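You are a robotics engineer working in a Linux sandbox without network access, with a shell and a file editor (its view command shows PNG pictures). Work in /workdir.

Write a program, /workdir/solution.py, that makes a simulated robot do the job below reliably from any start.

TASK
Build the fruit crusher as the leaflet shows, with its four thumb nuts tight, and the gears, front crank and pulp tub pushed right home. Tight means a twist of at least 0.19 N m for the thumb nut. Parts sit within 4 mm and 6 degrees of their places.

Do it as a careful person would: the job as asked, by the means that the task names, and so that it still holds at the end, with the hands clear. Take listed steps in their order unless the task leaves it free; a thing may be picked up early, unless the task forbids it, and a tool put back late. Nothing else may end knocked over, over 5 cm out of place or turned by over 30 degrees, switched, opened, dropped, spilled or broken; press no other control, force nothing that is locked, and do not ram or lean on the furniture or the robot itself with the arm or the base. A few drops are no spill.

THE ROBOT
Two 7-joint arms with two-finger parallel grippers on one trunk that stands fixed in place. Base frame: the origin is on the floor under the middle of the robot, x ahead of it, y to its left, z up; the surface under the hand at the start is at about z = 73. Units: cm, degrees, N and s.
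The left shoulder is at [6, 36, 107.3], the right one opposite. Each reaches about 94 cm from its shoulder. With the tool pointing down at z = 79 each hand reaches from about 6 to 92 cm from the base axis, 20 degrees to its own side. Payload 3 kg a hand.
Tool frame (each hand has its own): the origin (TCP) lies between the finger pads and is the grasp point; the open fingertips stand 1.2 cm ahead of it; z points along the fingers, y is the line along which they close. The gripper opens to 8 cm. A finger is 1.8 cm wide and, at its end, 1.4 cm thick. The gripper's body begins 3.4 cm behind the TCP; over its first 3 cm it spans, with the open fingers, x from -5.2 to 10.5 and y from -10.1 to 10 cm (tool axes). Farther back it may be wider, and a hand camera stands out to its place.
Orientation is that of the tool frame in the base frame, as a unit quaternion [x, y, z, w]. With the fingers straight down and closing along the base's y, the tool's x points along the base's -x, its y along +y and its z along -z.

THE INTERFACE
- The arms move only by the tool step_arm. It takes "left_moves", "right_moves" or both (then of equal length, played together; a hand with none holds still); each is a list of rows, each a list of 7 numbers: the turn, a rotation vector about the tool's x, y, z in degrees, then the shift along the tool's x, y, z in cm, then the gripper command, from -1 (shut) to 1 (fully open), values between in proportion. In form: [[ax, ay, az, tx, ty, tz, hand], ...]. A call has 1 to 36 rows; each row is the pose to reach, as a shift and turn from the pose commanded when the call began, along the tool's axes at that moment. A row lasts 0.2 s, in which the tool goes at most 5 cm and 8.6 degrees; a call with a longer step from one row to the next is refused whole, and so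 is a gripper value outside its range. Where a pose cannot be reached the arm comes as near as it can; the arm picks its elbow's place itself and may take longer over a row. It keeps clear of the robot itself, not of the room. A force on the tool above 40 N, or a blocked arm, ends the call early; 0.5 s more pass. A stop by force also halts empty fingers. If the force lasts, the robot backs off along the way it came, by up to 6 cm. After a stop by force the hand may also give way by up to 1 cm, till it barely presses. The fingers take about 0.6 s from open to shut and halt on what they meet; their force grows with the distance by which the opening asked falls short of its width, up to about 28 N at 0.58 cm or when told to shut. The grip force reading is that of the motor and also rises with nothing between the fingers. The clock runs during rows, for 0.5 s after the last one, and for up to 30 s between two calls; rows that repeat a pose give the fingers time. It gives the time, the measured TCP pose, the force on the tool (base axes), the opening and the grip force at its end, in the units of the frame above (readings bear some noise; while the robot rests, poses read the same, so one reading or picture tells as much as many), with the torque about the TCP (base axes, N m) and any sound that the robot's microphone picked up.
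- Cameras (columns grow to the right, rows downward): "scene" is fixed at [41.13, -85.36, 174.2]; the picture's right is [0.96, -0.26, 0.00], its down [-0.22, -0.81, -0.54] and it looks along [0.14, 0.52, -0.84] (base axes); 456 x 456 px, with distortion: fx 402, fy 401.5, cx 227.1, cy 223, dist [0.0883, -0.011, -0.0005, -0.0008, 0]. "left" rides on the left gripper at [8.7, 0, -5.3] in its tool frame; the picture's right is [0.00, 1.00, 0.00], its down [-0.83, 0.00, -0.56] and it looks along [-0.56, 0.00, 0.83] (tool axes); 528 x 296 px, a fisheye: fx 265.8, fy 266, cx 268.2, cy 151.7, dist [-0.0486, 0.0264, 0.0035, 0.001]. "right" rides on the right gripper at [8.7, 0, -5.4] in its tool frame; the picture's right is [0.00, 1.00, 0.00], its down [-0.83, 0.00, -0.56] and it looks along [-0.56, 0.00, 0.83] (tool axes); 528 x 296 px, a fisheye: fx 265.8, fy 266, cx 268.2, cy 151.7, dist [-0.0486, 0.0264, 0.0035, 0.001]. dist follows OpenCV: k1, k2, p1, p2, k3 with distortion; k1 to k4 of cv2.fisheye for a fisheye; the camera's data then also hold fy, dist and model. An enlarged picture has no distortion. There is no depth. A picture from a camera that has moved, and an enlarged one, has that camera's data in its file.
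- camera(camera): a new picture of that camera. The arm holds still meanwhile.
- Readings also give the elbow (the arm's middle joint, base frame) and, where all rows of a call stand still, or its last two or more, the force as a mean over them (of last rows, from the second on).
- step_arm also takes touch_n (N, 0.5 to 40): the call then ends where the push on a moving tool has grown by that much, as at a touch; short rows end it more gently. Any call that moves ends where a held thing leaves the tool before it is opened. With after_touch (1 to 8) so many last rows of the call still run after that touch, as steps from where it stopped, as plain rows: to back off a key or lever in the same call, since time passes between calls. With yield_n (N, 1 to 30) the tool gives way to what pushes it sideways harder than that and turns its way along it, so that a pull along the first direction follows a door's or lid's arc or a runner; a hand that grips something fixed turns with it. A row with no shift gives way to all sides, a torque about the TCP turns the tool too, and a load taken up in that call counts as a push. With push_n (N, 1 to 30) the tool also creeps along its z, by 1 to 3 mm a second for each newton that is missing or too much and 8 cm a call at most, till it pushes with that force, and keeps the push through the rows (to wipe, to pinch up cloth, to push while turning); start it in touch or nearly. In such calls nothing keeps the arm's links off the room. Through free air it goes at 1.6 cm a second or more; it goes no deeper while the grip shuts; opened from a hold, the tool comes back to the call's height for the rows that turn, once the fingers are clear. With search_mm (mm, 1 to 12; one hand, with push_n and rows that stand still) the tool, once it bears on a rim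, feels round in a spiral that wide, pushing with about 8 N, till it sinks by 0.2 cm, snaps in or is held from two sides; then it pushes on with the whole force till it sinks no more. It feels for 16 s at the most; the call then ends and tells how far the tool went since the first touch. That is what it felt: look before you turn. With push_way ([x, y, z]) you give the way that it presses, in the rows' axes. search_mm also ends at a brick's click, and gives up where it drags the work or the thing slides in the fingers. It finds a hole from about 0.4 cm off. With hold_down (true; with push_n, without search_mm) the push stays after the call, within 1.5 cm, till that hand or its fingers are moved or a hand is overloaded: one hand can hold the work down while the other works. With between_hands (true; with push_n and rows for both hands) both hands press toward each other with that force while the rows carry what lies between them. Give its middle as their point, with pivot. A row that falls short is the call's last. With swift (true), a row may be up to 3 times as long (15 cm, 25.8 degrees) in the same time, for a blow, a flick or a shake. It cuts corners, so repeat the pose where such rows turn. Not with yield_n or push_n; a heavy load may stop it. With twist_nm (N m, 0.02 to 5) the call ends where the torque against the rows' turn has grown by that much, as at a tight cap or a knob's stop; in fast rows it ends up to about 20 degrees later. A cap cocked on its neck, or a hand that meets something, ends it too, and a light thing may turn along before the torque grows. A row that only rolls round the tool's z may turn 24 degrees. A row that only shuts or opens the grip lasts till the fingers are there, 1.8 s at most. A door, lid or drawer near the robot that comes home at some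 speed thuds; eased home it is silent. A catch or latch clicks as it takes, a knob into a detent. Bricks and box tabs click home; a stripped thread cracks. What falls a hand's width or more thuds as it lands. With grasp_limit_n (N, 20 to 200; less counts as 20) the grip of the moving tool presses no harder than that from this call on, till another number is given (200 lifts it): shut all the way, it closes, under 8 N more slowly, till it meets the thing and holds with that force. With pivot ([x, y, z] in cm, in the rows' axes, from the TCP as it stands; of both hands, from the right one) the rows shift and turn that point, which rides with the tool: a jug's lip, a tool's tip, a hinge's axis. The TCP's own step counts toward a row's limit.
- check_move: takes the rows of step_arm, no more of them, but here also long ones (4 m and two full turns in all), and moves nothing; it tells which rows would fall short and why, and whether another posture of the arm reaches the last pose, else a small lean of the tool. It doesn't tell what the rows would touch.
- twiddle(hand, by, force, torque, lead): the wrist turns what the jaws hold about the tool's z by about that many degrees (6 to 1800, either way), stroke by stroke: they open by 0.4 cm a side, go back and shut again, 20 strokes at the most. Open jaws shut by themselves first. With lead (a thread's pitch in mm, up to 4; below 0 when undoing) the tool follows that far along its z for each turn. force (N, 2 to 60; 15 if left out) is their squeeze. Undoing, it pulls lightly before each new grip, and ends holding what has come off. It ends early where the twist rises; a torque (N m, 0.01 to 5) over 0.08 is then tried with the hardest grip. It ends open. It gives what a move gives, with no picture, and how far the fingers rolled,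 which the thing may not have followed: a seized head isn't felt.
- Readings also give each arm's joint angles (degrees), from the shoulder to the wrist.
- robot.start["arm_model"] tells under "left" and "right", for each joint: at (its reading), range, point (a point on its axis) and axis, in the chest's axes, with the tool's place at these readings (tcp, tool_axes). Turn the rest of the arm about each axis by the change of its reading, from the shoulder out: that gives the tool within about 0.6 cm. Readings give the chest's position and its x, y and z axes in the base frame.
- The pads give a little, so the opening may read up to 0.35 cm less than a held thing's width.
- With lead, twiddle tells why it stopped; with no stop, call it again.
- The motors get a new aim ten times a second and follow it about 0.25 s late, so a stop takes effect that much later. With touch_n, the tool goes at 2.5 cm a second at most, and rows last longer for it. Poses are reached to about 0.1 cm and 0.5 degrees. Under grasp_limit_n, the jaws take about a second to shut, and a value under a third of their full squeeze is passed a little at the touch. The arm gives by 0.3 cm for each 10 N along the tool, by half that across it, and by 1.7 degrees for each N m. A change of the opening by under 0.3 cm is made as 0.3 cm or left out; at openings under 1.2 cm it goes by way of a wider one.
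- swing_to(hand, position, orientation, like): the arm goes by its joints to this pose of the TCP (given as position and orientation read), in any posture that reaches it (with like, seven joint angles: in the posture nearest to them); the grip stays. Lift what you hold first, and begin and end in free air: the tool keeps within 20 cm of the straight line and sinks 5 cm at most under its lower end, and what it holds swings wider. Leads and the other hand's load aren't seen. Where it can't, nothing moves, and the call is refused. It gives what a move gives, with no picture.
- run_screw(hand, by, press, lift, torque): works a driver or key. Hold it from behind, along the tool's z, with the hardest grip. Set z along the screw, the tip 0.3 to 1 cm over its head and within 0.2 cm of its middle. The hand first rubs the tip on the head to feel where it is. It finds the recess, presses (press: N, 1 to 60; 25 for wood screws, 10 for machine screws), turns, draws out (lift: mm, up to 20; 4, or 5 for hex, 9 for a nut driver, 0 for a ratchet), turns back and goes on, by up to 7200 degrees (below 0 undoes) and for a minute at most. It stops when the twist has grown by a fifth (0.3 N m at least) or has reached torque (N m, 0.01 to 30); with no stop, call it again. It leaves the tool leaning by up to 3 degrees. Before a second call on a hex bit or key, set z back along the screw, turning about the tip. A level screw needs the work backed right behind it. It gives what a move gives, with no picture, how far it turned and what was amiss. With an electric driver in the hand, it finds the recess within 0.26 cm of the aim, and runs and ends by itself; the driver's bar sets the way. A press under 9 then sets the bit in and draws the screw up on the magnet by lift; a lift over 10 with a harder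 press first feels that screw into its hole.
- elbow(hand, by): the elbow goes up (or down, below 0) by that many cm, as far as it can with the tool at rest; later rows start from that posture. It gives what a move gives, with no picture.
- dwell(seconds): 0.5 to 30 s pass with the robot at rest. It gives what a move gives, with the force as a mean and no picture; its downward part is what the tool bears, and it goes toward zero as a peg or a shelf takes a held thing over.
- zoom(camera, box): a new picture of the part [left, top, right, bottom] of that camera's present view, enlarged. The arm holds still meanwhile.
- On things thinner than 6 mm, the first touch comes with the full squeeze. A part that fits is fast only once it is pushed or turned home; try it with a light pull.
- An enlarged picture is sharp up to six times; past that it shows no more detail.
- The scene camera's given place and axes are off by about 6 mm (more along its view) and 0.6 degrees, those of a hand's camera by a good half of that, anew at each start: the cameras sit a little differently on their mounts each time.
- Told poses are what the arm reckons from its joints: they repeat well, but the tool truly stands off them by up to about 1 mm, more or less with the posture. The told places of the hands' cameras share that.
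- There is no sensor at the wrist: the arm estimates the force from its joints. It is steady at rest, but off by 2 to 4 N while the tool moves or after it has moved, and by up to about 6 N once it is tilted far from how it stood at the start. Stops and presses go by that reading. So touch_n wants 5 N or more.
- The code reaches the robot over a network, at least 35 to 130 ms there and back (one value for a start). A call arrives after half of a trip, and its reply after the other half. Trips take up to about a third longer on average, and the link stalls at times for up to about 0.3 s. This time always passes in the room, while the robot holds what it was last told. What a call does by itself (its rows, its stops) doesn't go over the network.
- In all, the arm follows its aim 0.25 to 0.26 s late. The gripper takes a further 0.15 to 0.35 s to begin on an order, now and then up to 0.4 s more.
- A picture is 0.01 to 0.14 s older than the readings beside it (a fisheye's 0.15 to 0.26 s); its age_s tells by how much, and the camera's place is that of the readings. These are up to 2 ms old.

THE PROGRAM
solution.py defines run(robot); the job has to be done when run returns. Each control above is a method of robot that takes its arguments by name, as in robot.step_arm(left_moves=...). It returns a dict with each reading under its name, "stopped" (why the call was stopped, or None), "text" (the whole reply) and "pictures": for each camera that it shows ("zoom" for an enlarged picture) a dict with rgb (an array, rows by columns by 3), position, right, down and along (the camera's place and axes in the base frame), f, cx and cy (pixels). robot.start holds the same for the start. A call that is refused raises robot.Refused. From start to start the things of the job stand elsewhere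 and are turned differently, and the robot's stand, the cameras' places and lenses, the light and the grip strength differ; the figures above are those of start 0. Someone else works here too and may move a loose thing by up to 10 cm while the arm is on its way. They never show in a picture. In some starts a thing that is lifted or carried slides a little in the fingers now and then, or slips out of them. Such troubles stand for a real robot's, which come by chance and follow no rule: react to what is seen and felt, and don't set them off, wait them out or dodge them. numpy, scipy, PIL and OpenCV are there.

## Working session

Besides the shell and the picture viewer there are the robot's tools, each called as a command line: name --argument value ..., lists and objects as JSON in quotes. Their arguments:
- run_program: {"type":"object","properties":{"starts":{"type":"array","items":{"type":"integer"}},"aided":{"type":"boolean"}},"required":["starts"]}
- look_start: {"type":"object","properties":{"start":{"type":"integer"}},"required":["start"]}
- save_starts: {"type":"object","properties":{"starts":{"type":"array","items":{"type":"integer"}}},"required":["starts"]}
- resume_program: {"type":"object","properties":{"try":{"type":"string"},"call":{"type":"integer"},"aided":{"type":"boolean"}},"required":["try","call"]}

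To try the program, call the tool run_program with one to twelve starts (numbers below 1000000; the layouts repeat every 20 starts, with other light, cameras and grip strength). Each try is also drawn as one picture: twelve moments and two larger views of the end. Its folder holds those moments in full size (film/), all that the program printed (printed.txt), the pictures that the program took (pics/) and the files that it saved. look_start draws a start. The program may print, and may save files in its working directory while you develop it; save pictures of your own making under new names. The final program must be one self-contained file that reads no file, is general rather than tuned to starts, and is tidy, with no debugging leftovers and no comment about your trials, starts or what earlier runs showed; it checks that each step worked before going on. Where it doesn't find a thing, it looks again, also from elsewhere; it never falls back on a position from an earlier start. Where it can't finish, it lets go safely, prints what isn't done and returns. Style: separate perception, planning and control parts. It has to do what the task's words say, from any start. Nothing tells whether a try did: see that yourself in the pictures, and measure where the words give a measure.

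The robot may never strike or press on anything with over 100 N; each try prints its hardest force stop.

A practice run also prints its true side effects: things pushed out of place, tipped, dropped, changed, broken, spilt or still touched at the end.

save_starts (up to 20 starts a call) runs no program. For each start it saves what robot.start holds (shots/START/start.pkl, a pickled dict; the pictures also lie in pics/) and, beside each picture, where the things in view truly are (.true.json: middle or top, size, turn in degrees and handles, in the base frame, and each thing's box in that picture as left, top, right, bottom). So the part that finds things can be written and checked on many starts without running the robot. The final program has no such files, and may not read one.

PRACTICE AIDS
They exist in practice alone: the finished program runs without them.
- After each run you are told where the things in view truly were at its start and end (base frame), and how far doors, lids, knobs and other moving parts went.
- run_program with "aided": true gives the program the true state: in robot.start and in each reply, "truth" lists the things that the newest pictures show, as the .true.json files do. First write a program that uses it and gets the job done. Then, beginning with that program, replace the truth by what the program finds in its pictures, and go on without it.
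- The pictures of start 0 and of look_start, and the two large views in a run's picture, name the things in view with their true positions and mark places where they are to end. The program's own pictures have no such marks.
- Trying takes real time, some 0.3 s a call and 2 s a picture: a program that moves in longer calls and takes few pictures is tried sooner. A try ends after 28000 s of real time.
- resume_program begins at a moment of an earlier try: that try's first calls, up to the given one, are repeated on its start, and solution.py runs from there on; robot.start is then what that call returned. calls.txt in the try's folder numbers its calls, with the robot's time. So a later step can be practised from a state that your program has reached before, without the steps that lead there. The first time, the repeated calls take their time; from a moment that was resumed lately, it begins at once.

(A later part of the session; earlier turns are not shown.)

run_program --starts '[268,269,270,271,272,273,274,275]'

```text
start 268: the program ran to its end; ended at 1833 s after 646 calls; force stops 0; side effects: none; picture: runs/050_start268/film.png
truly, at the start (base frame, cm): bearing block middle [49.1, 37.2, 74.3], turned 121.0 degrees; bearing block middle [45.7, 22.5, 74.3], turned -132.0 degrees; bearing block middle [30.6, 1.1, 74.3], turned -174.0 degrees; bearing block middle [42.4, 11.4, 74.3], turned 41.0 degrees; fluted roller middle [52.5, -40.0, 76.6], turned -9.0 degrees; gear middle [39.6, -43.6, 77.1], turned -1.0 degrees; keeper bar middle [35.2, -2.8, 73.5], turned -5.0 degrees; fluted roller middle [60.8, -41.4, 76.6], turned 171.0 degrees; gear middle [39.5, -49.0, 77.1], turned -1.0 degrees; keeper bar middle [39.5, -5.0, 73.5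], turned 0.0 degrees; crank middle [50.3, -23.2, 74.1], turned 20.0 degrees; hopper middle [72.9, 34.3, 76.9], turned -160.0 degrees; pulp tub middle [58.8, 14.7, 75.5], turned 108.0 degrees; thumb nut middle [34.1, 34.0, 74.6], turned -86.0 degrees; thumb nut middle [32.4, 28.1, 74.6], turned -77.0 degrees; thumb nut middle [43.9, 29.4, 74.6], turned -90.0 degrees
truly, at the end (base frame, cm): bearing block middle [57.6, 0.6, 84.2], turned 90.0 degrees; bearing block middle [52.4, 0.6, 84.2], turned -90.0 degrees; bearing block middle [52.4, -10.6, 84.2], turned -90.0 degrees; bearing block middle [57.6, -10.6, 84.2], turned 90.0 degrees; fluted roller middle [57.5, -6.6, 84.5], turned 0.0 degrees; gear middle [57.5, -12.6, 84.5], turned 0.0 degrees; keeper bar middle [55.0, 0.6, 86.0], turned -90.0 degrees; fluted roller middle [52.4, -6.6, 84.5], turned 180.0 degrees; gear middle [52.4, -12.6, 84.6], turned 180.0 degrees; keeper bar middle [55.1, -10.6, 86.0], turned 90.0 degrees; crank middle [52.4, -17.2, 81.0], turned -34.0 degrees; hopper middle [55.0, -5.0, 91.4], turned -90.0 degrees; pulp tub middle [53.4, -5.1, 77.1], turned -90.0 degrees; thumb nut middle [63.5, 0.6, 88.1], turned -94.0 degrees; thumb nut middle [63.5, -10.6, 88.1], turned -75.0 degrees; thumb nut middle [46.5, 0.6, 88.1], turned -103.0 degrees
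crank: the part slipped out of the fingers
The fruit crusher is built.

start 269: the program ran to its end; ended at 2033 s after 684 calls; force stops 0; side effects: none; picture: runs/050_start269/film.png
truly, at the start (base frame, cm): bearing block middle [51.4, 19.3, 74.3], turned -52.0 degrees; bearing block middle [47.3, 45.9, 74.3], turned 57.0 degrees; bearing block middle [32.6, 40.1, 74.3], turned -47.0 degrees; bearing block middle [33.6, -12.9, 74.3], turned -15.0 degrees; fluted roller middle [54.9, -35.1, 76.6], turned -14.0 degrees; gear middle [36.9, -41.8, 77.1], turned -10.0 degrees; keeper bar middle [31.3, 1.7, 73.5], turned -6.0 degrees; fluted roller middle [63.0, -37.2, 76.6], turned 166.0 degrees; gear middle [35.9, -47.1, 77.1], turned -10.0 degrees; keeper bar middle [50.5, -18.9, 73.5], turned 72.0 degrees; crank middle [38.7, -30.8, 74.1], turned 4.0 degrees; hopper middle [62.5, 37.8, 76.9], turned 41.0 degrees; pulp tub middle [67.5, 16.9, 75.5], turned -90.0 degrees; thumb nut middle [38.3, 39.1, 74.6], turned -91.0 degrees; thumb nut middle [41.2, 15.7, 74.6], turned 169.0 degrees; thumb nut middle [47.3, 12.1, 74.6], turned -99.0 degrees
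truly, at the end (base frame, cm): bearing block middle [57.6, -10.6, 84.2], turned -90.0 degrees; bearing block middle [57.6, 0.6, 84.2], turned 90.0 degrees; bearing block middle [52.4, 0.6, 84.2], turned -90.0 degrees; bearing block middle [52.4, -10.6, 84.2], turned -90.0 degrees; fluted roller middle [57.6, -6.6, 84.5], turned 0.0 degrees; gear middle [57.6, -12.6, 84.5], turned 0.0 degrees; keeper bar middle [55.0, 0.6, 86.0], turned -90.0 degrees; fluted roller middle [52.4, -6.6, 84.5], turned 180.0 degrees; gear middle [52.3, -12.6, 84.5], turned -180.0 degrees; keeper bar middle [55.0, -10.6, 86.0], turned 90.0 degrees; crank middle [52.4, -17.3, 81.1], turned -46.0 degrees; hopper middle [55.0, -5.0, 91.4], turned 90.0 degrees; pulp tub middle [53.4, -5.1, 77.1], turned -90.0 degrees; thumb nut middle [63.5, 0.6, 88.1], turned -100.0 degrees; thumb nut middle [63.5, -10.6, 88.1], turned 110.0 degrees; thumb nut middle [46.5, -10.6, 88.1], turned -125.0 degrees
The fruit crusher is built.

start 270: the program ran to its end; ended at 1943 s after 668 calls; force stops 0; side effects: none; picture: runs/050_start270/film.png
truly, at the start (base frame, cm): bearing block middle [45.8, 46.9, 74.3], turned 55.0 degrees; bearing block middle [51.2, 28.9, 74.3], turned 49.0 degrees; bearing block middle [44.4, 31.7, 74.3], turned -9.0 degrees; bearing block middle [38.2, 10.9, 74.3], turned 81.0 degrees; fluted roller middle [52.5, -34.7, 76.6], turned 8.0 degrees; gear middle [37.3, -40.6, 77.1], turned -2.0 degrees; keeper bar middle [34.4, -11.7, 73.5], turned -1.0 degrees; fluted roller middle [60.8, -33.5, 76.6], turned -172.0 degrees; gear middle [37.2, -46.0, 77.1], turned -2.0 degrees; keeper bar middle [40.5, -7.8, 73.5], turned -166.0 degrees;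 crank middle [40.4, -28.6, 74.1], turned -17.0 degrees; hopper middle [67.7, 35.2, 76.9], turned -120.0 degrees; pulp tub middle [53.6, 17.6, 75.5], turned -96.0 degrees; thumb nut middle [32.7, 37.1, 74.6], turned -94.0 degrees; thumb nut middle [38.4, 29.0, 74.6], turned -21.0 degrees; thumb nut middle [41.4, 23.8, 74.6], turned -146.0 degrees
truly, at the end (base frame, cm): bearing block middle [57.6, 0.6, 84.2], turned 90.0 degrees; bearing block middle [57.6, -10.6, 84.2], turned 90.0 degrees; bearing block middle [52.4, 0.6, 84.2], turned -90.0 degrees; bearing block middle [52.4, -10.6, 84.2], turned 90.0 degrees; fluted roller middle [52.4, -6.6, 84.5], turned 180.0 degrees; keeper bar middle [55.0, 0.6, 86.0], turned -90.0 degrees; fluted roller middle [57.6, -6.6, 84.5], turned 0.0 degrees; gear middle [52.4, -12.6, 84.5], turned -180.0 degrees; keeper bar middle [55.0, -10.6, 86.0], turned -90.0 degrees; crank middle [52.4, -17.2, 81.0], turned -17.0 degrees; hopper middle [54.9, -5.1, 91.4], turned -90.0 degrees; pulp tub middle [53.4, -5.1, 77.1], turned -90.0 degrees; thumb nut middle [63.5, 0.6, 88.1], turned -98.0 degrees; thumb nut middle [46.5, 0.6, 88.1], turned 105.0 degrees; thumb nut middle [63.5, -10.6, 88.1], turned -150.0 degrees; thumb nut middle [46.5, -10.6, 88.1], turned -90.0 degrees
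right keeper bar: something is in the hand's way
The fruit crusher is built.

start 271: the program ran to its end; ended at 2071 s after 681 calls; force stops 0; side effects: none; picture: runs/050_start271/film.png
truly, at the start (base frame, cm): bearing block middle [46.9, 18.8, 74.3], turned -132.0 degrees; bearing block middle [53.6, 41.0, 74.3], turned 71.0 degrees; bearing block middle [44.1, 40.3, 74.3], turned -112.0 degrees; bearing block middle [51.3, 31.2, 74.3], turned -122.0 degrees; fluted roller middle [59.9, -33.9, 76.6], turned -2.0 degrees; gear middle [44.2, -43.5, 77.1], turned -32.0 degrees; keeper bar middle [36.3, -10.5, 73.5], turned -2.0 degrees; fluted roller middle [68.2, -34.2, 76.6], turned 178.0 degrees; gear middle [41.4, -48.1, 77.1], turned -32.0 degrees; keeper bar middle [53.7, -20.2, 73.5], turned -88.0 degrees; crank middle [41.7, -31.3, 74.1], turned -1.0 degrees; hopper middle [62.9, 30.4, 76.9], turned 90.0 degrees; pulp tub middle [66.9, 13.7, 75.5], turned -88.0 degrees; thumb nut middle [39.7, 34.4, 74.6], turned -83.0 degrees; thumb nut middle [53.0, 15.1, 74.6], turned -126.0 degrees; thumb nut middle [38.8, 20.5, 74.6], turned 17.0 degrees
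truly, at the end (base frame, cm): bearing block middle [57.4, 0.6, 84.2], turned 90.0 degrees; bearing block middle [62.6, -10.6, 84.2], turned 90.0 degrees; bearing block middle [62.6, 0.6, 84.2], turned -90.0 degrees; bearing block middle [57.4, -10.6, 84.2], turned 90.0 degrees; fluted roller middle [62.6, -6.6, 84.5], turned 0.0 degrees; gear middle [62.6, -12.6, 84.5], turned 0.0 degrees; keeper bar middle [60.0, 0.6, 86.0], turned -90.0 degrees; fluted roller middle [57.3, -6.6, 84.5], turned 180.0 degrees; keeper bar middle [60.0, -10.6, 86.0], turned -90.0 degrees; crank middle [57.2, -17.2, 81.0], turned 117.0 degrees; hopper middle [60.0, -5.0, 91.4], turned 90.0 degrees; pulp tub middle [58.4, -4.9, 77.1], turned -90.0 degrees; thumb nut middle [68.5, 0.6, 88.1], turned -101.0 degrees; thumb nut middle [68.5, -10.6, 88.1], turned -134.0 degrees; thumb nut middle [51.5, 0.6, 88.1], turned -5.0 degrees; thumb nut middle [51.5, -10.6, 88.1], turned -132.0 degrees
The fruit crusher is built.

start 272: the program ran to its end; ended at 2093 s after 730 calls; force stops 0; side effects: none; picture: runs/050_start272/film.png
truly, at the start (base frame, cm): bearing block middle [33.9, 26.7, 74.3], turned 3.0 degrees; bearing block middle [40.6, 38.3, 74.3], turned 12.0 degrees; bearing block middle [63.7, 2.9, 74.3], turned 171.0 degrees; bearing block middle [62.2, -9.2, 74.3], turned 88.0 degrees; fluted roller middle [42.8, -37.8, 76.6], turned 5.0 degrees; gear middle [30.0, -42.5, 77.1], turned 19.0 degrees; keeper bar middle [47.1, -21.1, 73.5], turned -93.0 degrees; fluted roller middle [51.2, -37.0, 76.6], turned -175.0 degrees; gear middle [31.7, -47.6, 77.1], turned 19.0 degrees; keeper bar middle [26.6, -3.5, 73.5], turned 7.0 degrees; crank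 middle [30.0, -24.8, 74.1], turned -15.0 degrees; hopper middle [54.7, 36.3, 76.9], turned -122.0 degrees; pulp tub middle [41.7, 14.4, 75.5], turned -66.0 degrees; thumb nut middle [34.7, 38.5, 74.6], turned -106.0 degrees; thumb nut middle [27.1, 27.8, 74.6], turned -147.0 degrees; thumb nut middle [26.5, 19.5, 74.6], turned -69.0 degrees
truly, at the end (base frame, cm): bearing block middle [47.6, 0.6, 84.2], turned 90.0 degrees; bearing block middle [47.6, -10.6, 84.2], turned 90.0 degrees; bearing block middle [42.4, -10.6, 84.2], turned 90.0 degrees; bearing block middle [42.4, 0.6, 84.2], turned 90.0 degrees; fluted roller middle [42.4, -6.6, 84.5], turned 180.0 degrees; gear middle [42.4, -12.6, 84.5], turned 180.0 degrees; keeper bar middle [45.0, -10.5, 86.0], turned -90.0 degrees; fluted roller middle [47.5, -6.6, 84.5], turned 0.0 degrees; keeper bar middle [45.0, 0.6, 86.0], turned 90.0 degrees; crank middle [42.3, -17.2, 81.0], turned -180.0 degrees; hopper middle [45.0, -5.1, 91.4], turned -90.0 degrees; pulp tub middle [43.4, -5.0, 77.1], turned -90.0 degrees; thumb nut middle [53.5, 0.6, 88.1], turned -115.0 degrees; thumb nut middle [36.5, 0.6, 88.1], turned -161.0 degrees; thumb nut middle [53.5, -10.6, 88.1], turned -78.0 degrees; thumb nut middle [36.5, -10.6, 88.1], turned -175.0 degrees
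front left bearing block: the block is not where it was
The fruit crusher is built.

start 273: the program ran to its end; ended at 1869 s after 605 calls; force stops 0; side effects: none; picture: runs/050_start273/film.png
truly, at the start (base frame, cm): bearing block middle [49.0, 18.5, 74.3], turned -74.0 degrees; bearing block middle [50.3, 24.7, 74.3], turned -45.0 degrees; bearing block middle [36.5, -1.6, 74.3], turned -128.0 degrees; bearing block middle [43.4, -35.6, 74.3], turned 161.0 degrees; fluted roller middle [59.6, -56.5, 76.6], turned -5.0 degrees; gear middle [48.5, -58.4, 77.1], turned 15.0 degrees; keeper bar middle [51.2, -41.8, 73.5], turned -91.0 degrees; fluted roller middle [68.0, -57.2, 76.6], turned 175.0 degrees; gear middle [49.9, -63.6, 77.1], turned 15.0 degrees; keeper bar middle [41.5, -19.1, 73.5], turned -6.0 degrees; crank middle [46.2, -48.7, 74.1], turned -3.0 degrees; hopper middle [63.9, 18.6, 76.9], turned 5.0 degrees; pulp tub middle [55.7, -0.8, 75.5], turned 127.0 degrees; thumb nut middle [42.5, 18.6, 74.6], turned -119.0 degrees; thumb nut middle [39.9, 7.7, 74.6], turned 100.0 degrees; thumb nut middle [42.8, 2.5, 74.6], turned -89.0 degrees
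truly, at the end (base frame, cm): bearing block middle [62.6, -19.4, 84.2], turned -90.0 degrees; bearing block middle [57.4, -30.6, 84.2], turned -90.0 degrees; bearing block middle [57.4, -19.4, 84.2], turned -90.0 degrees; bearing block middle [62.6, -30.6, 84.2], turned 90.0 degrees; fluted roller middle [62.5, -26.6, 84.5], turned 0.0 degrees; gear middle [62.5, -32.6, 84.5], turned 0.0 degrees; keeper bar middle [60.0, -30.6, 86.0], turned -90.0 degrees; fluted roller middle [57.4, -26.6, 84.5], turned 180.0 degrees; gear middle [57.4, -32.6, 84.5], turned 180.0 degrees; keeper bar middle [60.0, -19.4, 86.0], turned 90.0 degrees; crank middle [57.4, -37.2, 81.0], turned -11.0 degrees; hopper middle [60.0, -24.9, 91.4], turned 90.0 degrees; pulp tub middle [58.4, -25.1, 77.1], turned -90.0 degrees; thumb nut middle [68.5, -19.4, 88.1], turned -134.0 degrees; thumb nut middle [51.5, -19.4, 88.1], turned 89.0 degrees; thumb nut middle [68.5, -30.6, 88.1], turned 110.0 degrees
The fruit crusher is built.

start 274: the program ran to its end; ended at 1978 s after 691 calls; force stops 0; side effects: none; picture: runs/050_start274/film.png
truly, at the start (base frame, cm): bearing block middle [43.3, 20.1, 74.3], turned 70.0 degrees; bearing block middle [47.5, 2.9, 74.3], turned 53.0 degrees; bearing block middle [42.4, 30.1, 74.3], turned 8.0 degrees; bearing block middle [49.4, 9.8, 74.3], turned -58.0 degrees; fluted roller middle [57.1, -40.2, 76.6], turned 7.0 degrees; gear middle [39.0, -48.4, 77.1], turned 7.0 degrees; keeper bar middle [35.5, -5.8, 73.5], turned -2.0 degrees; fluted roller middle [65.4, -39.2, 76.6], turned -173.0 degrees; gear middle [39.6, -53.8, 77.1], turned 7.0 degrees; keeper bar middle [40.2, -6.9, 73.5], turned 6.0 degrees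; crank middle [37.9, -33.0, 74.1], turned -11.0 degrees; hopper middle [67.1, 32.2, 76.9], turned 170.0 degrees; pulp tub middle [59.1, 13.4, 75.5], turned -176.0 degrees; thumb nut middle [41.7, 35.6, 74.6], turned -83.0 degrees; thumb nut middle [43.7, 14.3, 74.6], turned -89.0 degrees; thumb nut middle [35.6, 16.0, 74.6], turned -99.0 degrees
truly, at the end (base frame, cm): bearing block middle [52.4, -4.4, 84.2], turned 90.0 degrees; bearing block middle [52.4, -15.6, 84.2], turned 90.0 degrees; bearing block middle [57.6, -4.4, 84.2], turned 90.0 degrees; bearing block middle [57.6, -15.6, 84.2], turned -90.0 degrees; fluted roller middle [52.4, -11.6, 84.5], turned 180.0 degrees; gear middle [57.6, -17.6, 84.5], turned 0.0 degrees; keeper bar middle [55.1, -4.4, 86.0], turned -90.0 degrees; fluted roller middle [57.6, -11.6, 84.5], turned 0.0 degrees; gear middle [52.3, -17.6, 84.5], turned 179.0 degrees; keeper bar middle [55.0, -15.6, 86.0], turned 90.0 degrees; crank middle [52.3, -22.2, 81.1], turned -15.0 degrees; hopper middle [55.0, -10.1, 91.4], turned 90.0 degrees; pulp tub middle [53.4, -9.9, 77.1], turned -90.0 degrees; thumb nut middle [63.5, -4.4, 88.1], turned -75.0 degrees; thumb nut middle [46.5, -15.6, 88.1], turned -108.0 degrees; thumb nut middle [46.5, -4.4, 88.1], turned -111.0 degrees
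rear right bearing block: the jaws missed the block
The fruit crusher is built.

start 275: the program ran to its end; ended at 2083 s after 700 calls; force stops 0; side effects: none; picture: runs/050_start275/film.png
truly, at the start (base frame, cm): bearing block middle [53.4, 28.0, 74.3], turned -130.0 degrees; bearing block middle [48.9, 13.8, 74.3], turned -127.0 degrees; bearing block middle [48.0, -5.5, 74.3], turned 23.0 degrees; bearing block middle [40.0, 25.6, 74.3], turned 113.0 degrees; fluted roller middle [58.6, -51.8, 76.6], turned -13.0 degrees; gear middle [47.2, -55.2, 77.1], turned -20.0 degrees; keeper bar middle [39.1, -19.8, 73.5], turned 9.0 degrees; fluted roller middle [66.7, -53.8, 76.6], turned 167.0 degrees; gear middle [45.3, -60.3, 77.1], turned -20.0 degrees; keeper bar middle [57.0, -32.9, 73.5], turned -82.0 degrees; crank middle [45.0, -43.0, 74.1], turned -3.0 degrees; hopper middle [69.8, 20.7, 76.9], turned -154.0 degrees; pulp tub middle [65.0, -0.2, 75.5], turned -63.0 degrees; thumb nut middle [52.8, 21.6, 74.6], turned -87.0 degrees; thumb nut middle [51.4, 2.1, 74.6], turned -70.0 degrees; thumb nut middle [39.7, 9.1, 74.6], turned -29.0 degrees
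truly, at the end (base frame, cm): bearing block middle [62.6, -14.4, 84.2], turned -90.0 degrees; bearing block middle [62.6, -25.6, 84.2], turned -90.0 degrees; bearing block middle [57.4, -25.6, 84.2], turned 90.0 degrees; bearing block middle [57.4, -14.4, 84.2], turned 90.0 degrees; fluted roller middle [62.6, -21.6, 84.5], turned 0.0 degrees; gear middle [62.6, -27.6, 84.5], turned 0.0 degrees; keeper bar middle [60.0, -14.4, 86.0], turned 90.0 degrees; fluted roller middle [57.4, -21.6, 84.5], turned 180.0 degrees; gear middle [57.4, -27.6, 84.5], turned 180.0 degrees; keeper bar middle [60.0, -25.6, 86.0], turned 90.0 degrees; crank middle [57.4, -32.2, 81.0], turned 2.0 degrees; hopper middle [60.0, -20.1, 91.4], turned -90.0 degrees; pulp tub middle [58.4, -20.2, 77.1], turned -90.0 degrees; thumb nut middle [68.5, -14.4, 88.1], turned -93.0 degrees; thumb nut middle [68.5, -25.6, 88.1], turned -78.0 degrees; thumb nut middle [51.5, -14.4, 88.1], turned -43.0 degrees
rear left bearing block: the jaws missed the block
right keeper bar: something is in the hand's way
The fruit crusher is built.
```

```bash
cd /workdir && ls runs/050_start275 runs/050_start275/pics | head -20; head -3 runs/050_start275/calls.txt | cut -c1-300; grep -an "touch" runs/050_start275/calls.txt | head -3 | cut -c1-300; awk '/===== 8/{f=1} /===== 9/{f=0} f' runs/048_start250/log.txt | cut -c1-250 | grep -av "dwell\|zoom" | head -24
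```

```text
runs/050_start275:
calls.txt
film
film.png
pics
printed.txt
solution.py

runs/050_start275/pics:
000_left.json
000_left.png
000_right.json
000_right.png
000_scene.json
000_scene.png
006_zoom.json
006_zoom.png
010_zoom.json
010_zoom.png
014_zoom.json
1 4.6 s step_arm
2 5.8 s elbow
3 7.8 s step_arm
[262 552s] ===== 8 right keeper bar
[262 553s] action Stroke left bar [40.53 -7.82 73.5 ] 2.917 DETOUR
[263 556s]   . step_arm r 14 [  5.66   0.17  28.45  -2.29 -50.17  -9.2   -0.38]  p [ 57.1  -50.01 102.86] F [-0.6  0.9 -0.4] M [-0.15 -0.11 -0.29] w 2.48 g 0.0 j [-15   0   1 125  -5  56  18] 
[264 558s]   . step_arm r 13 [ -3.95   1.75  31.25  19.94 -41.18  -5.97  -0.38]  p [ 20.01 -75.99 111.78] F [ 0.1 -0.2 -0.6] M [ 0.07  0.05 -0.24] w 2.48 g 0.1 j [-44 -26 -23 136 -11  68  -1] 
[265 560s]   . step_arm l 16 [ -5.74 -14.85  22.53  13.54 -52.49  18.4    1.  ]  p [58.67 37.98 93.23] F [-0.1  1.3 -0.8] M [-0.13  0.2  -0.05] w 8.01 g 0.1 j [ -8   7   8 134 -27  37  59] 
[266 562s]   . step_arm l 16 [ 14.93  -8.32  20.41  41.05 -24.64   0.73   1.  ]  p [41.52 -4.57 79.55] F [ 0.5 -0.1  0. ] M [-0.1   0.16  0.08] w 8.01 g 0.1 j [ 29  29  20 128 -63  30 118] 
[267 564s]   . step_arm l 13 [ 0.22 -0.1   0.18  1.75  0.01  4.67  1.  ] {'touch_n': 10} p [41.52 -4.63 75.46] F [-1.2 -0.3  0.3] M [-0.05 -0.12  0.03] w 8.01 g 0.0 j [ 47  33   0 126 -60  21 118] stopped in row 13 (left hand): the force on the tool 
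[267 564s]     T stopped in row 13 (left hand): the force on the tool changed by as much as was asked; the commanded pose now lies on the row's line, as far along as the tool got
[267 564s] SETBACK right keeper bar something is in the hand's way
[269 567s]   . step_arm l 8 [ 0.    0.    0.   -1.38 -0.03 -3.76  1.  ] {'touch_n': 25} p [41.51 -4.62 79.43] F [ 0.1  0.5 -1.4] M [ 0.   -0.05 -0.03] w 8.01 g 0.1 j [ 45  27   3 129 -55  23 113] 
[269 572s] action Stroke right bar [40.53 -7.82 73.5 ] 0.367 DETOUR
[270 576s]   . step_arm l 16 [-20.34   5.57 -19.77 -30.78  37.45  -3.03   1.  ]  p [59.45 38.63 92.66] F [ 0.7  1.2 -0.1] M [-0.13  0.22 -0.04] w 8.01 g 0.1 j [ 12   9 -11 132 -32  38  64] 
[271 578s]   . step_arm l 16 [  9.39  19.49 -22.57   4.7   56.72  -8.38   1.  ]  p [ 19.86  75.71 111.84] F [ 0.7 -0.1  1.1] M [ 0.11  0.17 -0.05] w 8.01 g 0.1 j [-22 -33 -41 136 -23  72   9] 
[272 579s]   . elbow l 0  {'by': 30} p [ 19.9   75.72 111.78] F [0.4 0.6 0.2] M [0.01 0.2  0.03] w 8.01 g 0.2 j [-39 -28 -28 136 -14  69   1] 
[272 579s]     T left hand out of reach, approached as far as the arm can: row 1
[273 581s]   . step_arm r 16 [ 23.76   5.82 -93.62  17.62  52.32  18.06  -0.28]  p [ 56.61 -34.63  93.61] F [-1.2 -0.5  0.3] M [ 0.14 -0.12  0.04] w 2.87 g 0.0 j [ -4  10  11 126 -24  59 -13] 
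[274 583s]   . step_arm r 15 [ 19.9    3.19 -64.97  -9.11  44.82   1.52  -0.28]  p [37.37  4.94 81.25] F [-1.6  0.   0.9] M [ 0.11 -0.09 -0.06] w 2.87 g 0.1 j [ 29  35  31 115 -42  66 -17] 
[275 584s]   . elbow r 0  {'by': 30} p [37.36  4.96 81.26] F [-1.1  0.8 -0.9] M [-0.06 -0.1  -0.07] w 2.87 g 0.0 j [ 34  33  26 115 -39  64 -19] 
[275 584s]     T right hand out of reach, approached as far as the arm can: row 1
[276 586s]   . step_arm r 19 [ 0.04  0.12  0.07 -0.04 -0.    7.57 -0.28] {'touch_n': 10} p [38.26  1.36 74.65] F [-0.7  1.3  1.4] M [-0.08  0.   -0.32] w 2.87 g 0.1 j [ 34  38  21 118 -45  56 -15] 
[277 587s]   . step_arm r 1 [ 0.  0.  0.  0.  0.  0. -1.]  p [38.26  1.36 74.65] F [-0.5  1.3  1.4] M [-0.06 -0.02 -0.29] w 1.65 g 36.0 j [ 34  38  21 118 -45  56 -15] 
[278 589s]   . step_arm r 8 [-0.03  0.03  0.06 -2.52 -0.   -1.6  -1.  ] {'touch_n': 14} p [37.54  4.21 74.75] F [-1.1 -1.  -0.4] M [ 0.28 -0.08 -0.18] w 1.65 g 36.0 j [ 36  41  22 114 -43  59 -15] 
[279 590s]   . step_arm r 1 [ 0.    0.    0.    0.    0.    0.   -0.28]  p [37.55  4.25 74.81] F [-1.7 -0.5 -0.7] M [ 0.02 -0.22 -0.15] w 2.87 g 0.0 j [ 36  41  22 114 -44  59 -15] 
[280 591s]   . step_arm r 8 [ 0.    0.    0.    0.   -0.   -7.5  -0.28]  p [36.64  7.84 81.27] F [-0.6 -0.4 -1. ] M [ 0.08 -0.13 -0.15] w 2.87 g 0.1 j [ 37  36  26 110 -38  67 -18] 
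```

View /workdir/runs/050_start275/film.png

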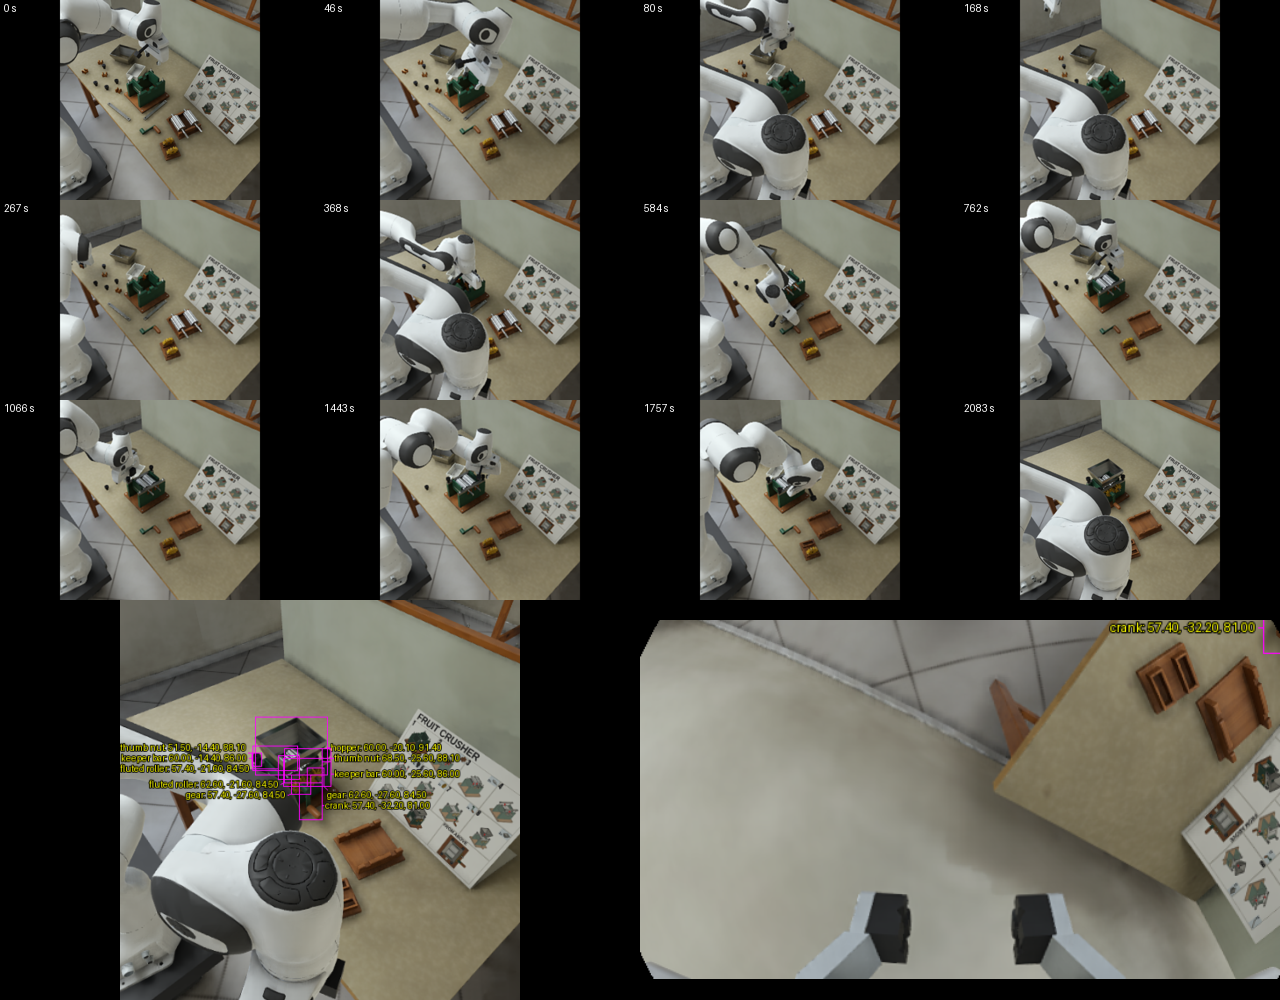

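run_program --starts '[276,277,279,280,281,282,283,284]'

```text
start 276: the program ran to its end; ended at 1940 s after 634 calls; force stops 0; side effects: none; picture: runs/051_start276/film.png
truly, at the start (base frame, cm): bearing block middle [52.4, 36.2, 74.3], turned -61.0 degrees; bearing block middle [44.0, 10.6, 74.3], turned 78.0 degrees; bearing block middle [83.3, 11.5, 74.3], turned -74.0 degrees; bearing block middle [74.8, 4.7, 74.3], turned 177.0 degrees; fluted roller middle [57.5, -31.6, 76.6], turned -4.0 degrees; gear middle [42.0, -42.2, 77.1], turned 36.0 degrees; keeper bar middle [38.8, -0.2, 73.5], turned 5.0 degrees; fluted roller middle [65.8, -32.2, 76.6], turned 176.0 degrees; gear middle [45.1, -46.5, 77.1], turned 36.0 degrees; keeper bar middle [43.8, -7.4, 73.5], turned -2.0 degrees; crank middle [46.6, -25.5, 74.1], turned 15.0 degrees; hopper middle [69.8, 39.5, 76.9], turned -19.0 degrees; pulp tub middle [61.7, 18.3, 75.5], turned -89.0 degrees; thumb nut middle [37.6, 33.6, 74.6], turned 17.0 degrees; thumb nut middle [48.7, 22.2, 74.6], turned -55.0 degrees; thumb nut middle [53.1, 8.7, 74.6], turned -105.0 degrees
truly, at the end (base frame, cm): bearing block middle [62.6, 0.6, 84.2], turned -90.0 degrees; bearing block middle [57.4, 0.6, 84.2], turned 90.0 degrees; bearing block middle [62.6, -10.6, 84.2], turned -90.0 degrees; bearing block middle [57.4, -10.6, 84.2], turned 90.0 degrees; fluted roller middle [62.5, -6.6, 84.5], turned 0.0 degrees; gear middle [62.5, -12.6, 84.5], turned 0.0 degrees; keeper bar middle [60.1, 0.6, 86.0], turned 90.0 degrees; fluted roller middle [57.4, -6.6, 84.5], turned 180.0 degrees; gear middle [57.3, -12.6, 84.5], turned 180.0 degrees; keeper bar middle [60.0, -10.5,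 86.0], turned 90.0 degrees; crank middle [57.3, -17.2, 81.0], turned 179.0 degrees; hopper middle [60.0, -5.0, 91.4], turned -90.0 degrees; pulp tub middle [58.4, -5.1, 77.1], turned -90.0 degrees; thumb nut middle [68.5, 0.6, 88.1], turned 12.0 degrees; thumb nut middle [51.5, 0.6, 88.1], turned -67.0 degrees; thumb nut middle [51.5, -10.6, 88.1], turned -123.0 degrees
The fruit crusher is built.

start 277: the program ran to its end; ended at 2438 s after 819 calls; force stops 0; side effects: none; picture: runs/051_start277/film.png
truly, at the start (base frame, cm): bearing block middle [65.4, 14.9, 74.3], turned 103.0 degrees; bearing block middle [76.0, 13.7, 74.3], turned -37.0 degrees; bearing block middle [61.7, -14.3, 74.3], turned -71.0 degrees; bearing block middle [69.5, 26.8, 74.3], turned -63.0 degrees; fluted roller middle [76.4, -47.6, 76.6], turned 13.0 degrees; gear middle [62.4, -52.0, 77.1], turned -7.0 degrees; keeper bar middle [79.8, -29.5, 73.5], turned -90.0 degrees; fluted roller middle [84.6, -45.8, 76.6], turned -168.0 degrees; gear middle [61.7, -57.3, 77.1], turned -7.0 degrees; keeper bar middle [55.5, -12.0, 73.5], turned 10.0 degrees; crank middle [62.4, -38.3, 74.1], turned -37.0 degrees; hopper middle [90.2, 21.7, 76.9], turned -61.0 degrees; pulp tub middle [71.0, 3.2, 75.5], turned -103.0 degrees; thumb nut middle [59.7, 22.6, 74.6], turned -92.0 degrees; thumb nut middle [55.2, 17.2, 74.6], turned -89.0 degrees; thumb nut middle [68.3, 21.1, 74.6], turned -120.0 degrees
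truly, at the end (base frame, cm): bearing block middle [77.6, -9.4, 84.2], turned 90.0 degrees; bearing block middle [72.4, -9.4, 84.2], turned -90.0 degrees; bearing block middle [77.6, -20.6, 84.2], turned -90.0 degrees; bearing block middle [72.4, -20.6, 84.2], turned 90.0 degrees; fluted roller middle [77.5, -16.6, 84.5], turned 0.0 degrees; gear middle [77.5, -22.6, 84.5], turned 0.0 degrees; keeper bar middle [75.0, -20.7, 86.0], turned 90.0 degrees; fluted roller middle [72.4, -16.6, 84.5], turned 180.0 degrees; gear middle [72.3, -22.6, 84.5], turned 180.0 degrees; keeper bar middle [74.9, -9.4, 86.0], turned -90.0 degrees; crank middle [72.4, -27.2, 81.0], turned 6.0 degrees; hopper middle [75.0, -15.1, 91.4], turned -90.0 degrees; pulp tub middle [73.4, -15.0, 77.1], turned -90.0 degrees; thumb nut middle [83.5, -9.4, 88.1], turned -81.0 degrees; thumb nut middle [83.5, -20.6, 88.1], turned -113.0 degrees; thumb nut middle [66.5, -9.4, 88.1], turned -135.0 degrees
front left bearing block: the part slipped out of the fingers
rear left thumb nut: the part slipped out of the fingers
The fruit crusher is built.

start 279: the program ran to its end; ended at 1887 s after 596 calls; force stops 0; side effects: none; picture: runs/051_start279/film.png
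truly, at the start (base frame, cm): bearing block middle [46.8, 20.8, 74.3], turned 124.0 degrees; bearing block middle [62.9, 1.8, 74.3], turned 132.0 degrees; bearing block middle [53.4, -11.6, 74.3], turned 165.0 degrees; bearing block middle [65.0, 8.2, 74.3], turned -127.0 degrees; fluted roller middle [64.9, -58.7, 76.6], turned -11.0 degrees; gear middle [47.2, -58.2, 77.1], turned -10.0 degrees; keeper bar middle [43.7, -26.9, 73.5], turned -6.0 degrees; fluted roller middle [73.1, -60.3, 76.6], turned 169.0 degrees; gear middle [46.2, -63.5, 77.1], turned -10.0 degrees; keeper bar middle [48.8, -19.8, 73.5], turned 3.0 degrees; crank middle [46.4, -43.6, 74.1], turned 15.0 degrees; hopper middle [81.6, 12.2, 76.9], turned -102.0 degrees; pulp tub middle [73.1, -8.8, 75.5], turned -102.0 degrees; thumb nut middle [54.4, 12.7, 74.6], turned -78.0 degrees; thumb nut middle [47.9, 13.8, 74.6], turned -81.0 degrees; thumb nut middle [54.7, 4.4, 74.6], turned -73.0 degrees
truly, at the end (base frame, cm): bearing block middle [67.6, -19.4, 84.2], turned 90.0 degrees; bearing block middle [67.6, -30.6, 84.2], turned 90.0 degrees; bearing block middle [62.4, -30.6, 84.2], turned 90.0 degrees; bearing block middle [62.4, -19.4, 84.2], turned -90.0 degrees; fluted roller middle [67.6, -26.6, 84.5], turned 0.0 degrees; gear middle [67.6, -32.6, 84.5], turned 0.0 degrees; keeper bar middle [65.0, -19.4, 86.0], turned -90.0 degrees; fluted roller middle [62.4, -26.6, 84.5], turned 180.0 degrees; gear middle [62.4, -32.6, 84.5], turned 180.0 degrees; keeper bar middle [65.0, -30.5, 86.0], turned -90.0 degrees; crank middle [62.4, -37.2, 81.0], turned -4.0 degrees; hopper middle [65.1, -24.9, 91.4], turned -90.0 degrees; pulp tub middle [63.4, -25.3, 77.1], turned -90.0 degrees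; thumb nut middle [56.5, -19.4, 88.1], turned -85.0 degrees; thumb nut middle [73.5, -19.4, 88.1], turned -79.0 degrees; thumb nut middle [73.5, -30.6, 88.1], turned 166.0 degrees
The fruit crusher is built.

start 280: the program ran to its end; ended at 1919 s after 644 calls; force stops 0; side effects: none; picture: runs/051_start280/film.png
truly, at the start (base frame, cm): bearing block middle [42.2, 27.6, 74.3], turned 67.0 degrees; bearing block middle [51.3, 22.9, 74.3], turned -176.0 degrees; bearing block middle [47.3, -6.3, 74.3], turned 145.0 degrees; bearing block middle [74.0, -0.1, 74.3], turned 179.0 degrees; fluted roller middle [58.4, -55.7, 76.6], turned -1.0 degrees; gear middle [45.8, -59.0, 77.1], turned 3.0 degrees; keeper bar middle [35.3, 8.6, 73.5], turned -177.0 degrees; fluted roller middle [66.7, -55.8, 76.6], turned 179.0 degrees; gear middle [46.1, -64.4, 77.1], turned 3.0 degrees; keeper bar middle [42.0, -20.6, 73.5], turned -21.0 degrees; crank middle [46.1, -41.6, 74.1], turned 19.0 degrees; hopper middle [75.1, 26.7, 76.9], turned 54.0 degrees; pulp tub middle [61.3, -0.1, 75.5], turned -124.0 degrees; thumb nut middle [40.5, 19.7, 74.6], turned -157.0 degrees; thumb nut middle [46.3, 17.7, 74.6], turned -70.0 degrees; thumb nut middle [42.2, 7.2, 74.6], turned -112.0 degrees
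truly, at the end (base frame, cm): bearing block middle [62.6, -14.4, 84.2], turned 90.0 degrees; bearing block middle [57.4, -14.4, 84.2], turned -90.0 degrees; bearing block middle [62.6, -25.6, 84.2], turned -90.0 degrees; bearing block middle [57.4, -25.6, 84.2], turned 90.0 degrees; fluted roller middle [57.4, -21.6, 84.5], turned 180.0 degrees; gear middle [62.6, -27.6, 84.5], turned 0.0 degrees; keeper bar middle [59.9, -14.4, 86.0], turned -90.0 degrees; fluted roller middle [62.6, -21.6, 84.5], turned 0.0 degrees; gear middle [57.3, -27.6, 84.5], turned 180.0 degrees; keeper bar middle [60.0, -25.6, 86.0], turned 90.0 degrees; crank middle [57.3, -32.2, 81.0], turned 7.0 degrees; hopper middle [59.9, -20.1, 91.4], turned 90.0 degrees; pulp tub middle [58.4, -20.2, 77.1], turned -90.0 degrees; thumb nut middle [68.5, -14.4, 88.1], turned -171.0 degrees; thumb nut middle [51.5, -14.4, 88.1], turned -86.0 degrees; thumb nut middle [68.5, -25.6, 88.1], turned 107.0 degrees
The fruit crusher is built.

start 281: the program ran to its end; ended at 2154 s after 712 calls; force stops 0; side effects: none; picture: runs/051_start281/film.png
truly, at the start (base frame, cm): bearing block middle [48.2, 6.5, 74.3], turned -52.0 degrees; bearing block middle [57.3, 5.5, 74.3], turned -2.0 degrees; bearing block middle [40.0, -7.6, 74.3], turned 64.0 degrees; bearing block middle [51.2, 17.3, 74.3], turned 144.0 degrees; fluted roller middle [60.7, -46.7, 76.6], turned -10.0 degrees; gear middle [46.7, -55.8, 77.1], turned -15.0 degrees; keeper bar middle [45.1, -28.9, 73.5], turned 107.0 degrees; fluted roller middle [68.9, -48.2, 76.6], turned 170.0 degrees; gear middle [45.3, -61.0, 77.1], turned -15.0 degrees; keeper bar middle [37.8, -43.9, 73.5], turned 178.0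 degrees; crank middle [49.7, -46.1, 74.1], turned 8.0 degrees; hopper middle [68.3, 26.1, 76.9], turned -127.0 degrees; pulp tub middle [72.2, 4.6, 75.5], turned -98.0 degrees; thumb nut middle [48.6, 25.8, 74.6], turned 144.0 degrees; thumb nut middle [54.7, 26.5, 74.6], turned -101.0 degrees; thumb nut middle [42.5, 14.6, 74.6], turned 112.0 degrees
truly, at the end (base frame, cm): bearing block middle [57.4, -9.4, 84.2], turned -90.0 degrees; bearing block middle [62.6, -20.6, 84.2], turned -90.0 degrees; bearing block middle [57.4, -20.6, 84.2], turned 90.0 degrees; bearing block middle [62.6, -9.4, 84.2], turned 90.0 degrees; fluted roller middle [62.5, -16.6, 84.5], turned 0.0 degrees; gear middle [62.6, -22.6, 84.5], turned 0.0 degrees; keeper bar middle [60.0, -9.5, 86.0], turned 90.0 degrees; fluted roller middle [57.4, -16.6, 84.5], turned 180.0 degrees; gear middle [57.3, -22.6, 84.5], turned 180.0 degrees; keeper bar middle [60.0, -20.6, 86.0], turned 90.0 degrees; crank middle [57.4, -27.2, 81.0], turned 1.0 degrees; hopper middle [60.1, -15.0, 91.4], turned -90.0 degrees; pulp tub middle [58.4, -15.1, 77.1], turned -90.0 degrees; thumb nut middle [68.5, -9.4, 88.1], turned 138.0 degrees; thumb nut middle [51.5, -9.4, 88.1], turned -178.0 degrees; thumb nut middle [68.5, -20.6, 88.1], turned 102.0 degrees
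front gear: the part slipped out of the fingers
The fruit crusher is built.

start 282: the program ran to its end; ended at 2024 s after 685 calls; force stops 0; side effects: none; picture: runs/051_start282/film.png
truly, at the start (base frame, cm): bearing block middle [36.8, 22.3, 74.3], turned 168.0 degrees; bearing block middle [33.6, 31.0, 74.3], turned 153.0 degrees; bearing block middle [32.6, 14.0, 74.3], turned 113.0 degrees; bearing block middle [46.3, 2.4, 74.3], turned 129.0 degrees; fluted roller middle [44.3, -34.2, 76.6], turned -10.0 degrees; gear middle [42.1, -51.2, 77.1], turned -10.0 degrees; keeper bar middle [24.5, -9.2, 73.5], turned -175.0 degrees; fluted roller middle [52.6, -35.6, 76.6], turned 170.0 degrees; gear middle [41.2, -56.5, 77.1], turned -10.0 degrees; keeper bar middle [29.7, -10.2, 73.5], turned -7.0 degrees; crank middle [31.6, -39.3, 74.1], turned 15.0 degrees; hopper middle [49.3, 38.4, 76.9], turned -178.0 degrees; pulp tub middle [54.6, 11.4, 75.5], turned -91.0 degrees; thumb nut middle [25.3, 28.9, 74.6], turned 177.0 degrees; thumb nut middle [26.2, 22.3, 74.6], turned 86.0 degrees; thumb nut middle [35.9, 5.8, 74.6], turned -10.0 degrees
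truly, at the end (base frame, cm): bearing block middle [42.4, -4.4, 84.2], turned 90.0 degrees; bearing block middle [47.6, -4.4, 84.2], turned 90.0 degrees; bearing block middle [47.6, -15.6, 84.2], turned 90.0 degrees; bearing block middle [42.4, -15.6, 84.2], turned 90.0 degrees; fluted roller middle [42.4, -11.6, 84.5], turned 180.0 degrees; gear middle [47.6, -17.6, 84.5], turned 0.0 degrees; keeper bar middle [45.0, -4.4, 86.0], turned -90.0 degrees; fluted roller middle [47.6, -11.6, 84.5], turned 0.0 degrees; keeper bar middle [45.1, -15.7, 86.0], turned -90.0 degrees; crank middle [42.2, -22.2, 81.0], turned 179.0 degrees; hopper middle [44.9, -10.0, 91.4], turned -90.0 degrees; pulp tub middle [43.4, -9.9, 77.1], turned -90.0 degrees; thumb nut middle [36.5, -15.6, 88.1], turned 152.0 degrees; thumb nut middle [53.5, -4.4, 88.1], turned 70.0 degrees; thumb nut middle [36.5, -4.4, 88.1], turned -70.0 degrees; thumb nut middle [53.5, -15.6, 88.1], turned -101.0 degrees
The fruit crusher is built.

start 283: the program ran to its end; ended at 1883 s after 626 calls; force stops 0; side effects: none; picture: runs/051_start283/film.png
truly, at the start (base frame, cm): bearing block middle [59.2, 22.9, 74.3], turned 67.0 degrees; bearing block middle [36.6, 13.3, 74.3], turned -50.0 degrees; bearing block middle [77.5, 17.6, 74.3], turned 11.0 degrees; bearing block middle [59.5, 2.5, 74.3], turned -143.0 degrees; fluted roller middle [56.1, -39.7, 76.6], turned 1.0 degrees; gear middle [42.6, -43.2, 77.1], turned -15.0 degrees; keeper bar middle [39.9, -4.4, 73.5], turned -17.0 degrees; fluted roller middle [64.5, -39.6, 76.6], turned -179.0 degrees; gear middle [41.2, -48.4, 77.1], turned -15.0 degrees; keeper bar middle [44.1, -24.0, 73.5], turned -108.0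 degrees; crank middle [42.5, -33.9, 74.1], turned 8.0 degrees; hopper middle [75.2, 34.6, 76.9], turned 13.0 degrees; pulp tub middle [64.4, 10.9, 75.5], turned -87.0 degrees; thumb nut middle [52.2, 29.4, 74.6], turned 1.0 degrees; thumb nut middle [43.4, 26.7, 74.6], turned -14.0 degrees; thumb nut middle [48.2, 17.7, 74.6], turned -114.0 degrees
truly, at the end (base frame, cm): bearing block middle [62.6, -4.4, 84.2], turned 90.0 degrees; bearing block middle [57.4, -4.4, 84.2], turned -90.0 degrees; bearing block middle [62.6, -15.6, 84.2], turned 90.0 degrees; bearing block middle [57.4, -15.6, 84.2], turned -90.0 degrees; fluted roller middle [57.4, -11.6, 84.5], turned 180.0 degrees; gear middle [62.5, -17.6, 84.5], turned 0.0 degrees; keeper bar middle [60.0, -4.4, 86.0], turned -91.0 degrees; fluted roller middle [62.5, -11.6, 84.5], turned 0.0 degrees; gear middle [57.4, -17.6, 84.6], turned 180.0 degrees; keeper bar middle [60.0, -15.6, 86.0], turned -91.0 degrees; crank middle [57.3, -22.2, 81.1], turned -139.0 degrees; hopper middle [60.0, -10.0, 91.4], turned 90.0 degrees; pulp tub middle [58.4, -9.9, 77.1], turned -90.0 degrees; thumb nut middle [68.5, -4.4, 88.1], turned 3.0 degrees; thumb nut middle [51.5, -4.4, 88.1], turned -42.0 degrees; thumb nut middle [68.5, -15.6, 88.1], turned 128.0 degrees
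The fruit crusher is built.

start 284: the program ran to its end; ended at 2248 s after 780 calls; force stops 0; side effects: none; picture: runs/051_start284/film.png
truly, at the start (base frame, cm): bearing block middle [37.3, 7.4, 74.3], turned 177.0 degrees; bearing block middle [56.3, 18.0, 74.3], turned 141.0 degrees; bearing block middle [49.8, 18.3, 74.3], turned -130.0 degrees; bearing block middle [55.3, 4.9, 74.3], turned -123.0 degrees; fluted roller middle [58.3, -49.8, 76.6], turned 10.0 degrees; gear middle [47.3, -52.3, 77.1], turned -1.0 degrees; keeper bar middle [41.2, -12.1, 73.5], turned 23.0 degrees; fluted roller middle [66.6, -48.4, 76.6], turned -170.0 degrees; gear middle [47.2, -57.7, 77.1], turned -1.0 degrees; keeper bar middle [50.2, -30.3, 73.5], turned 78.0 degrees; crank middle [42.9, -40.1, 74.1], turned 0.0 degrees; hopper middle [55.2, 33.0, 76.9], turned -111.0 degrees; pulp tub middle [69.5, 4.6, 75.5], turned -104.0 degrees; thumb nut middle [41.6, 23.0, 74.6], turned -38.0 degrees; thumb nut middle [44.7, 18.2, 74.6], turned -88.0 degrees; thumb nut middle [40.0, 12.7, 74.6], turned 161.0 degrees
truly, at the end (base frame, cm): bearing block middle [57.3, -9.4, 84.2], turned 90.0 degrees; bearing block middle [62.6, -9.4, 84.2], turned 90.0 degrees; bearing block middle [57.3, -20.6, 84.2], turned 90.0 degrees; bearing block middle [62.6, -20.6, 84.2], turned -90.0 degrees; fluted roller middle [57.4, -16.6, 84.5], turned 0.0 degrees; gear middle [62.6, -22.6, 84.5], turned 180.0 degrees; keeper bar middle [60.1, -9.5, 86.0], turned -90.0 degrees; fluted roller middle [62.6, -16.6, 84.5], turned 180.0 degrees; gear middle [57.4, -22.6, 84.5], turned 0.0 degrees; keeper bar middle [60.0, -20.7, 86.0], turned -90.0 degrees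; crank middle [57.4, -27.2, 81.0], turned 4.0 degrees; hopper middle [60.1, -15.1, 91.4], turned -90.0 degrees; pulp tub middle [58.4, -15.2, 77.1], turned -90.0 degrees; thumb nut middle [68.5, -9.4, 88.1], turned -42.0 degrees; thumb nut middle [51.5, -9.4, 88.1], turned -100.0 degrees; thumb nut middle [68.5, -20.6, 88.1], turned 48.0 degrees
front right bearing block: the part slipped out of the fingers
crank: the part slipped out of the fingers
crank: the crank is not where it was
The fruit crusher is built.
```

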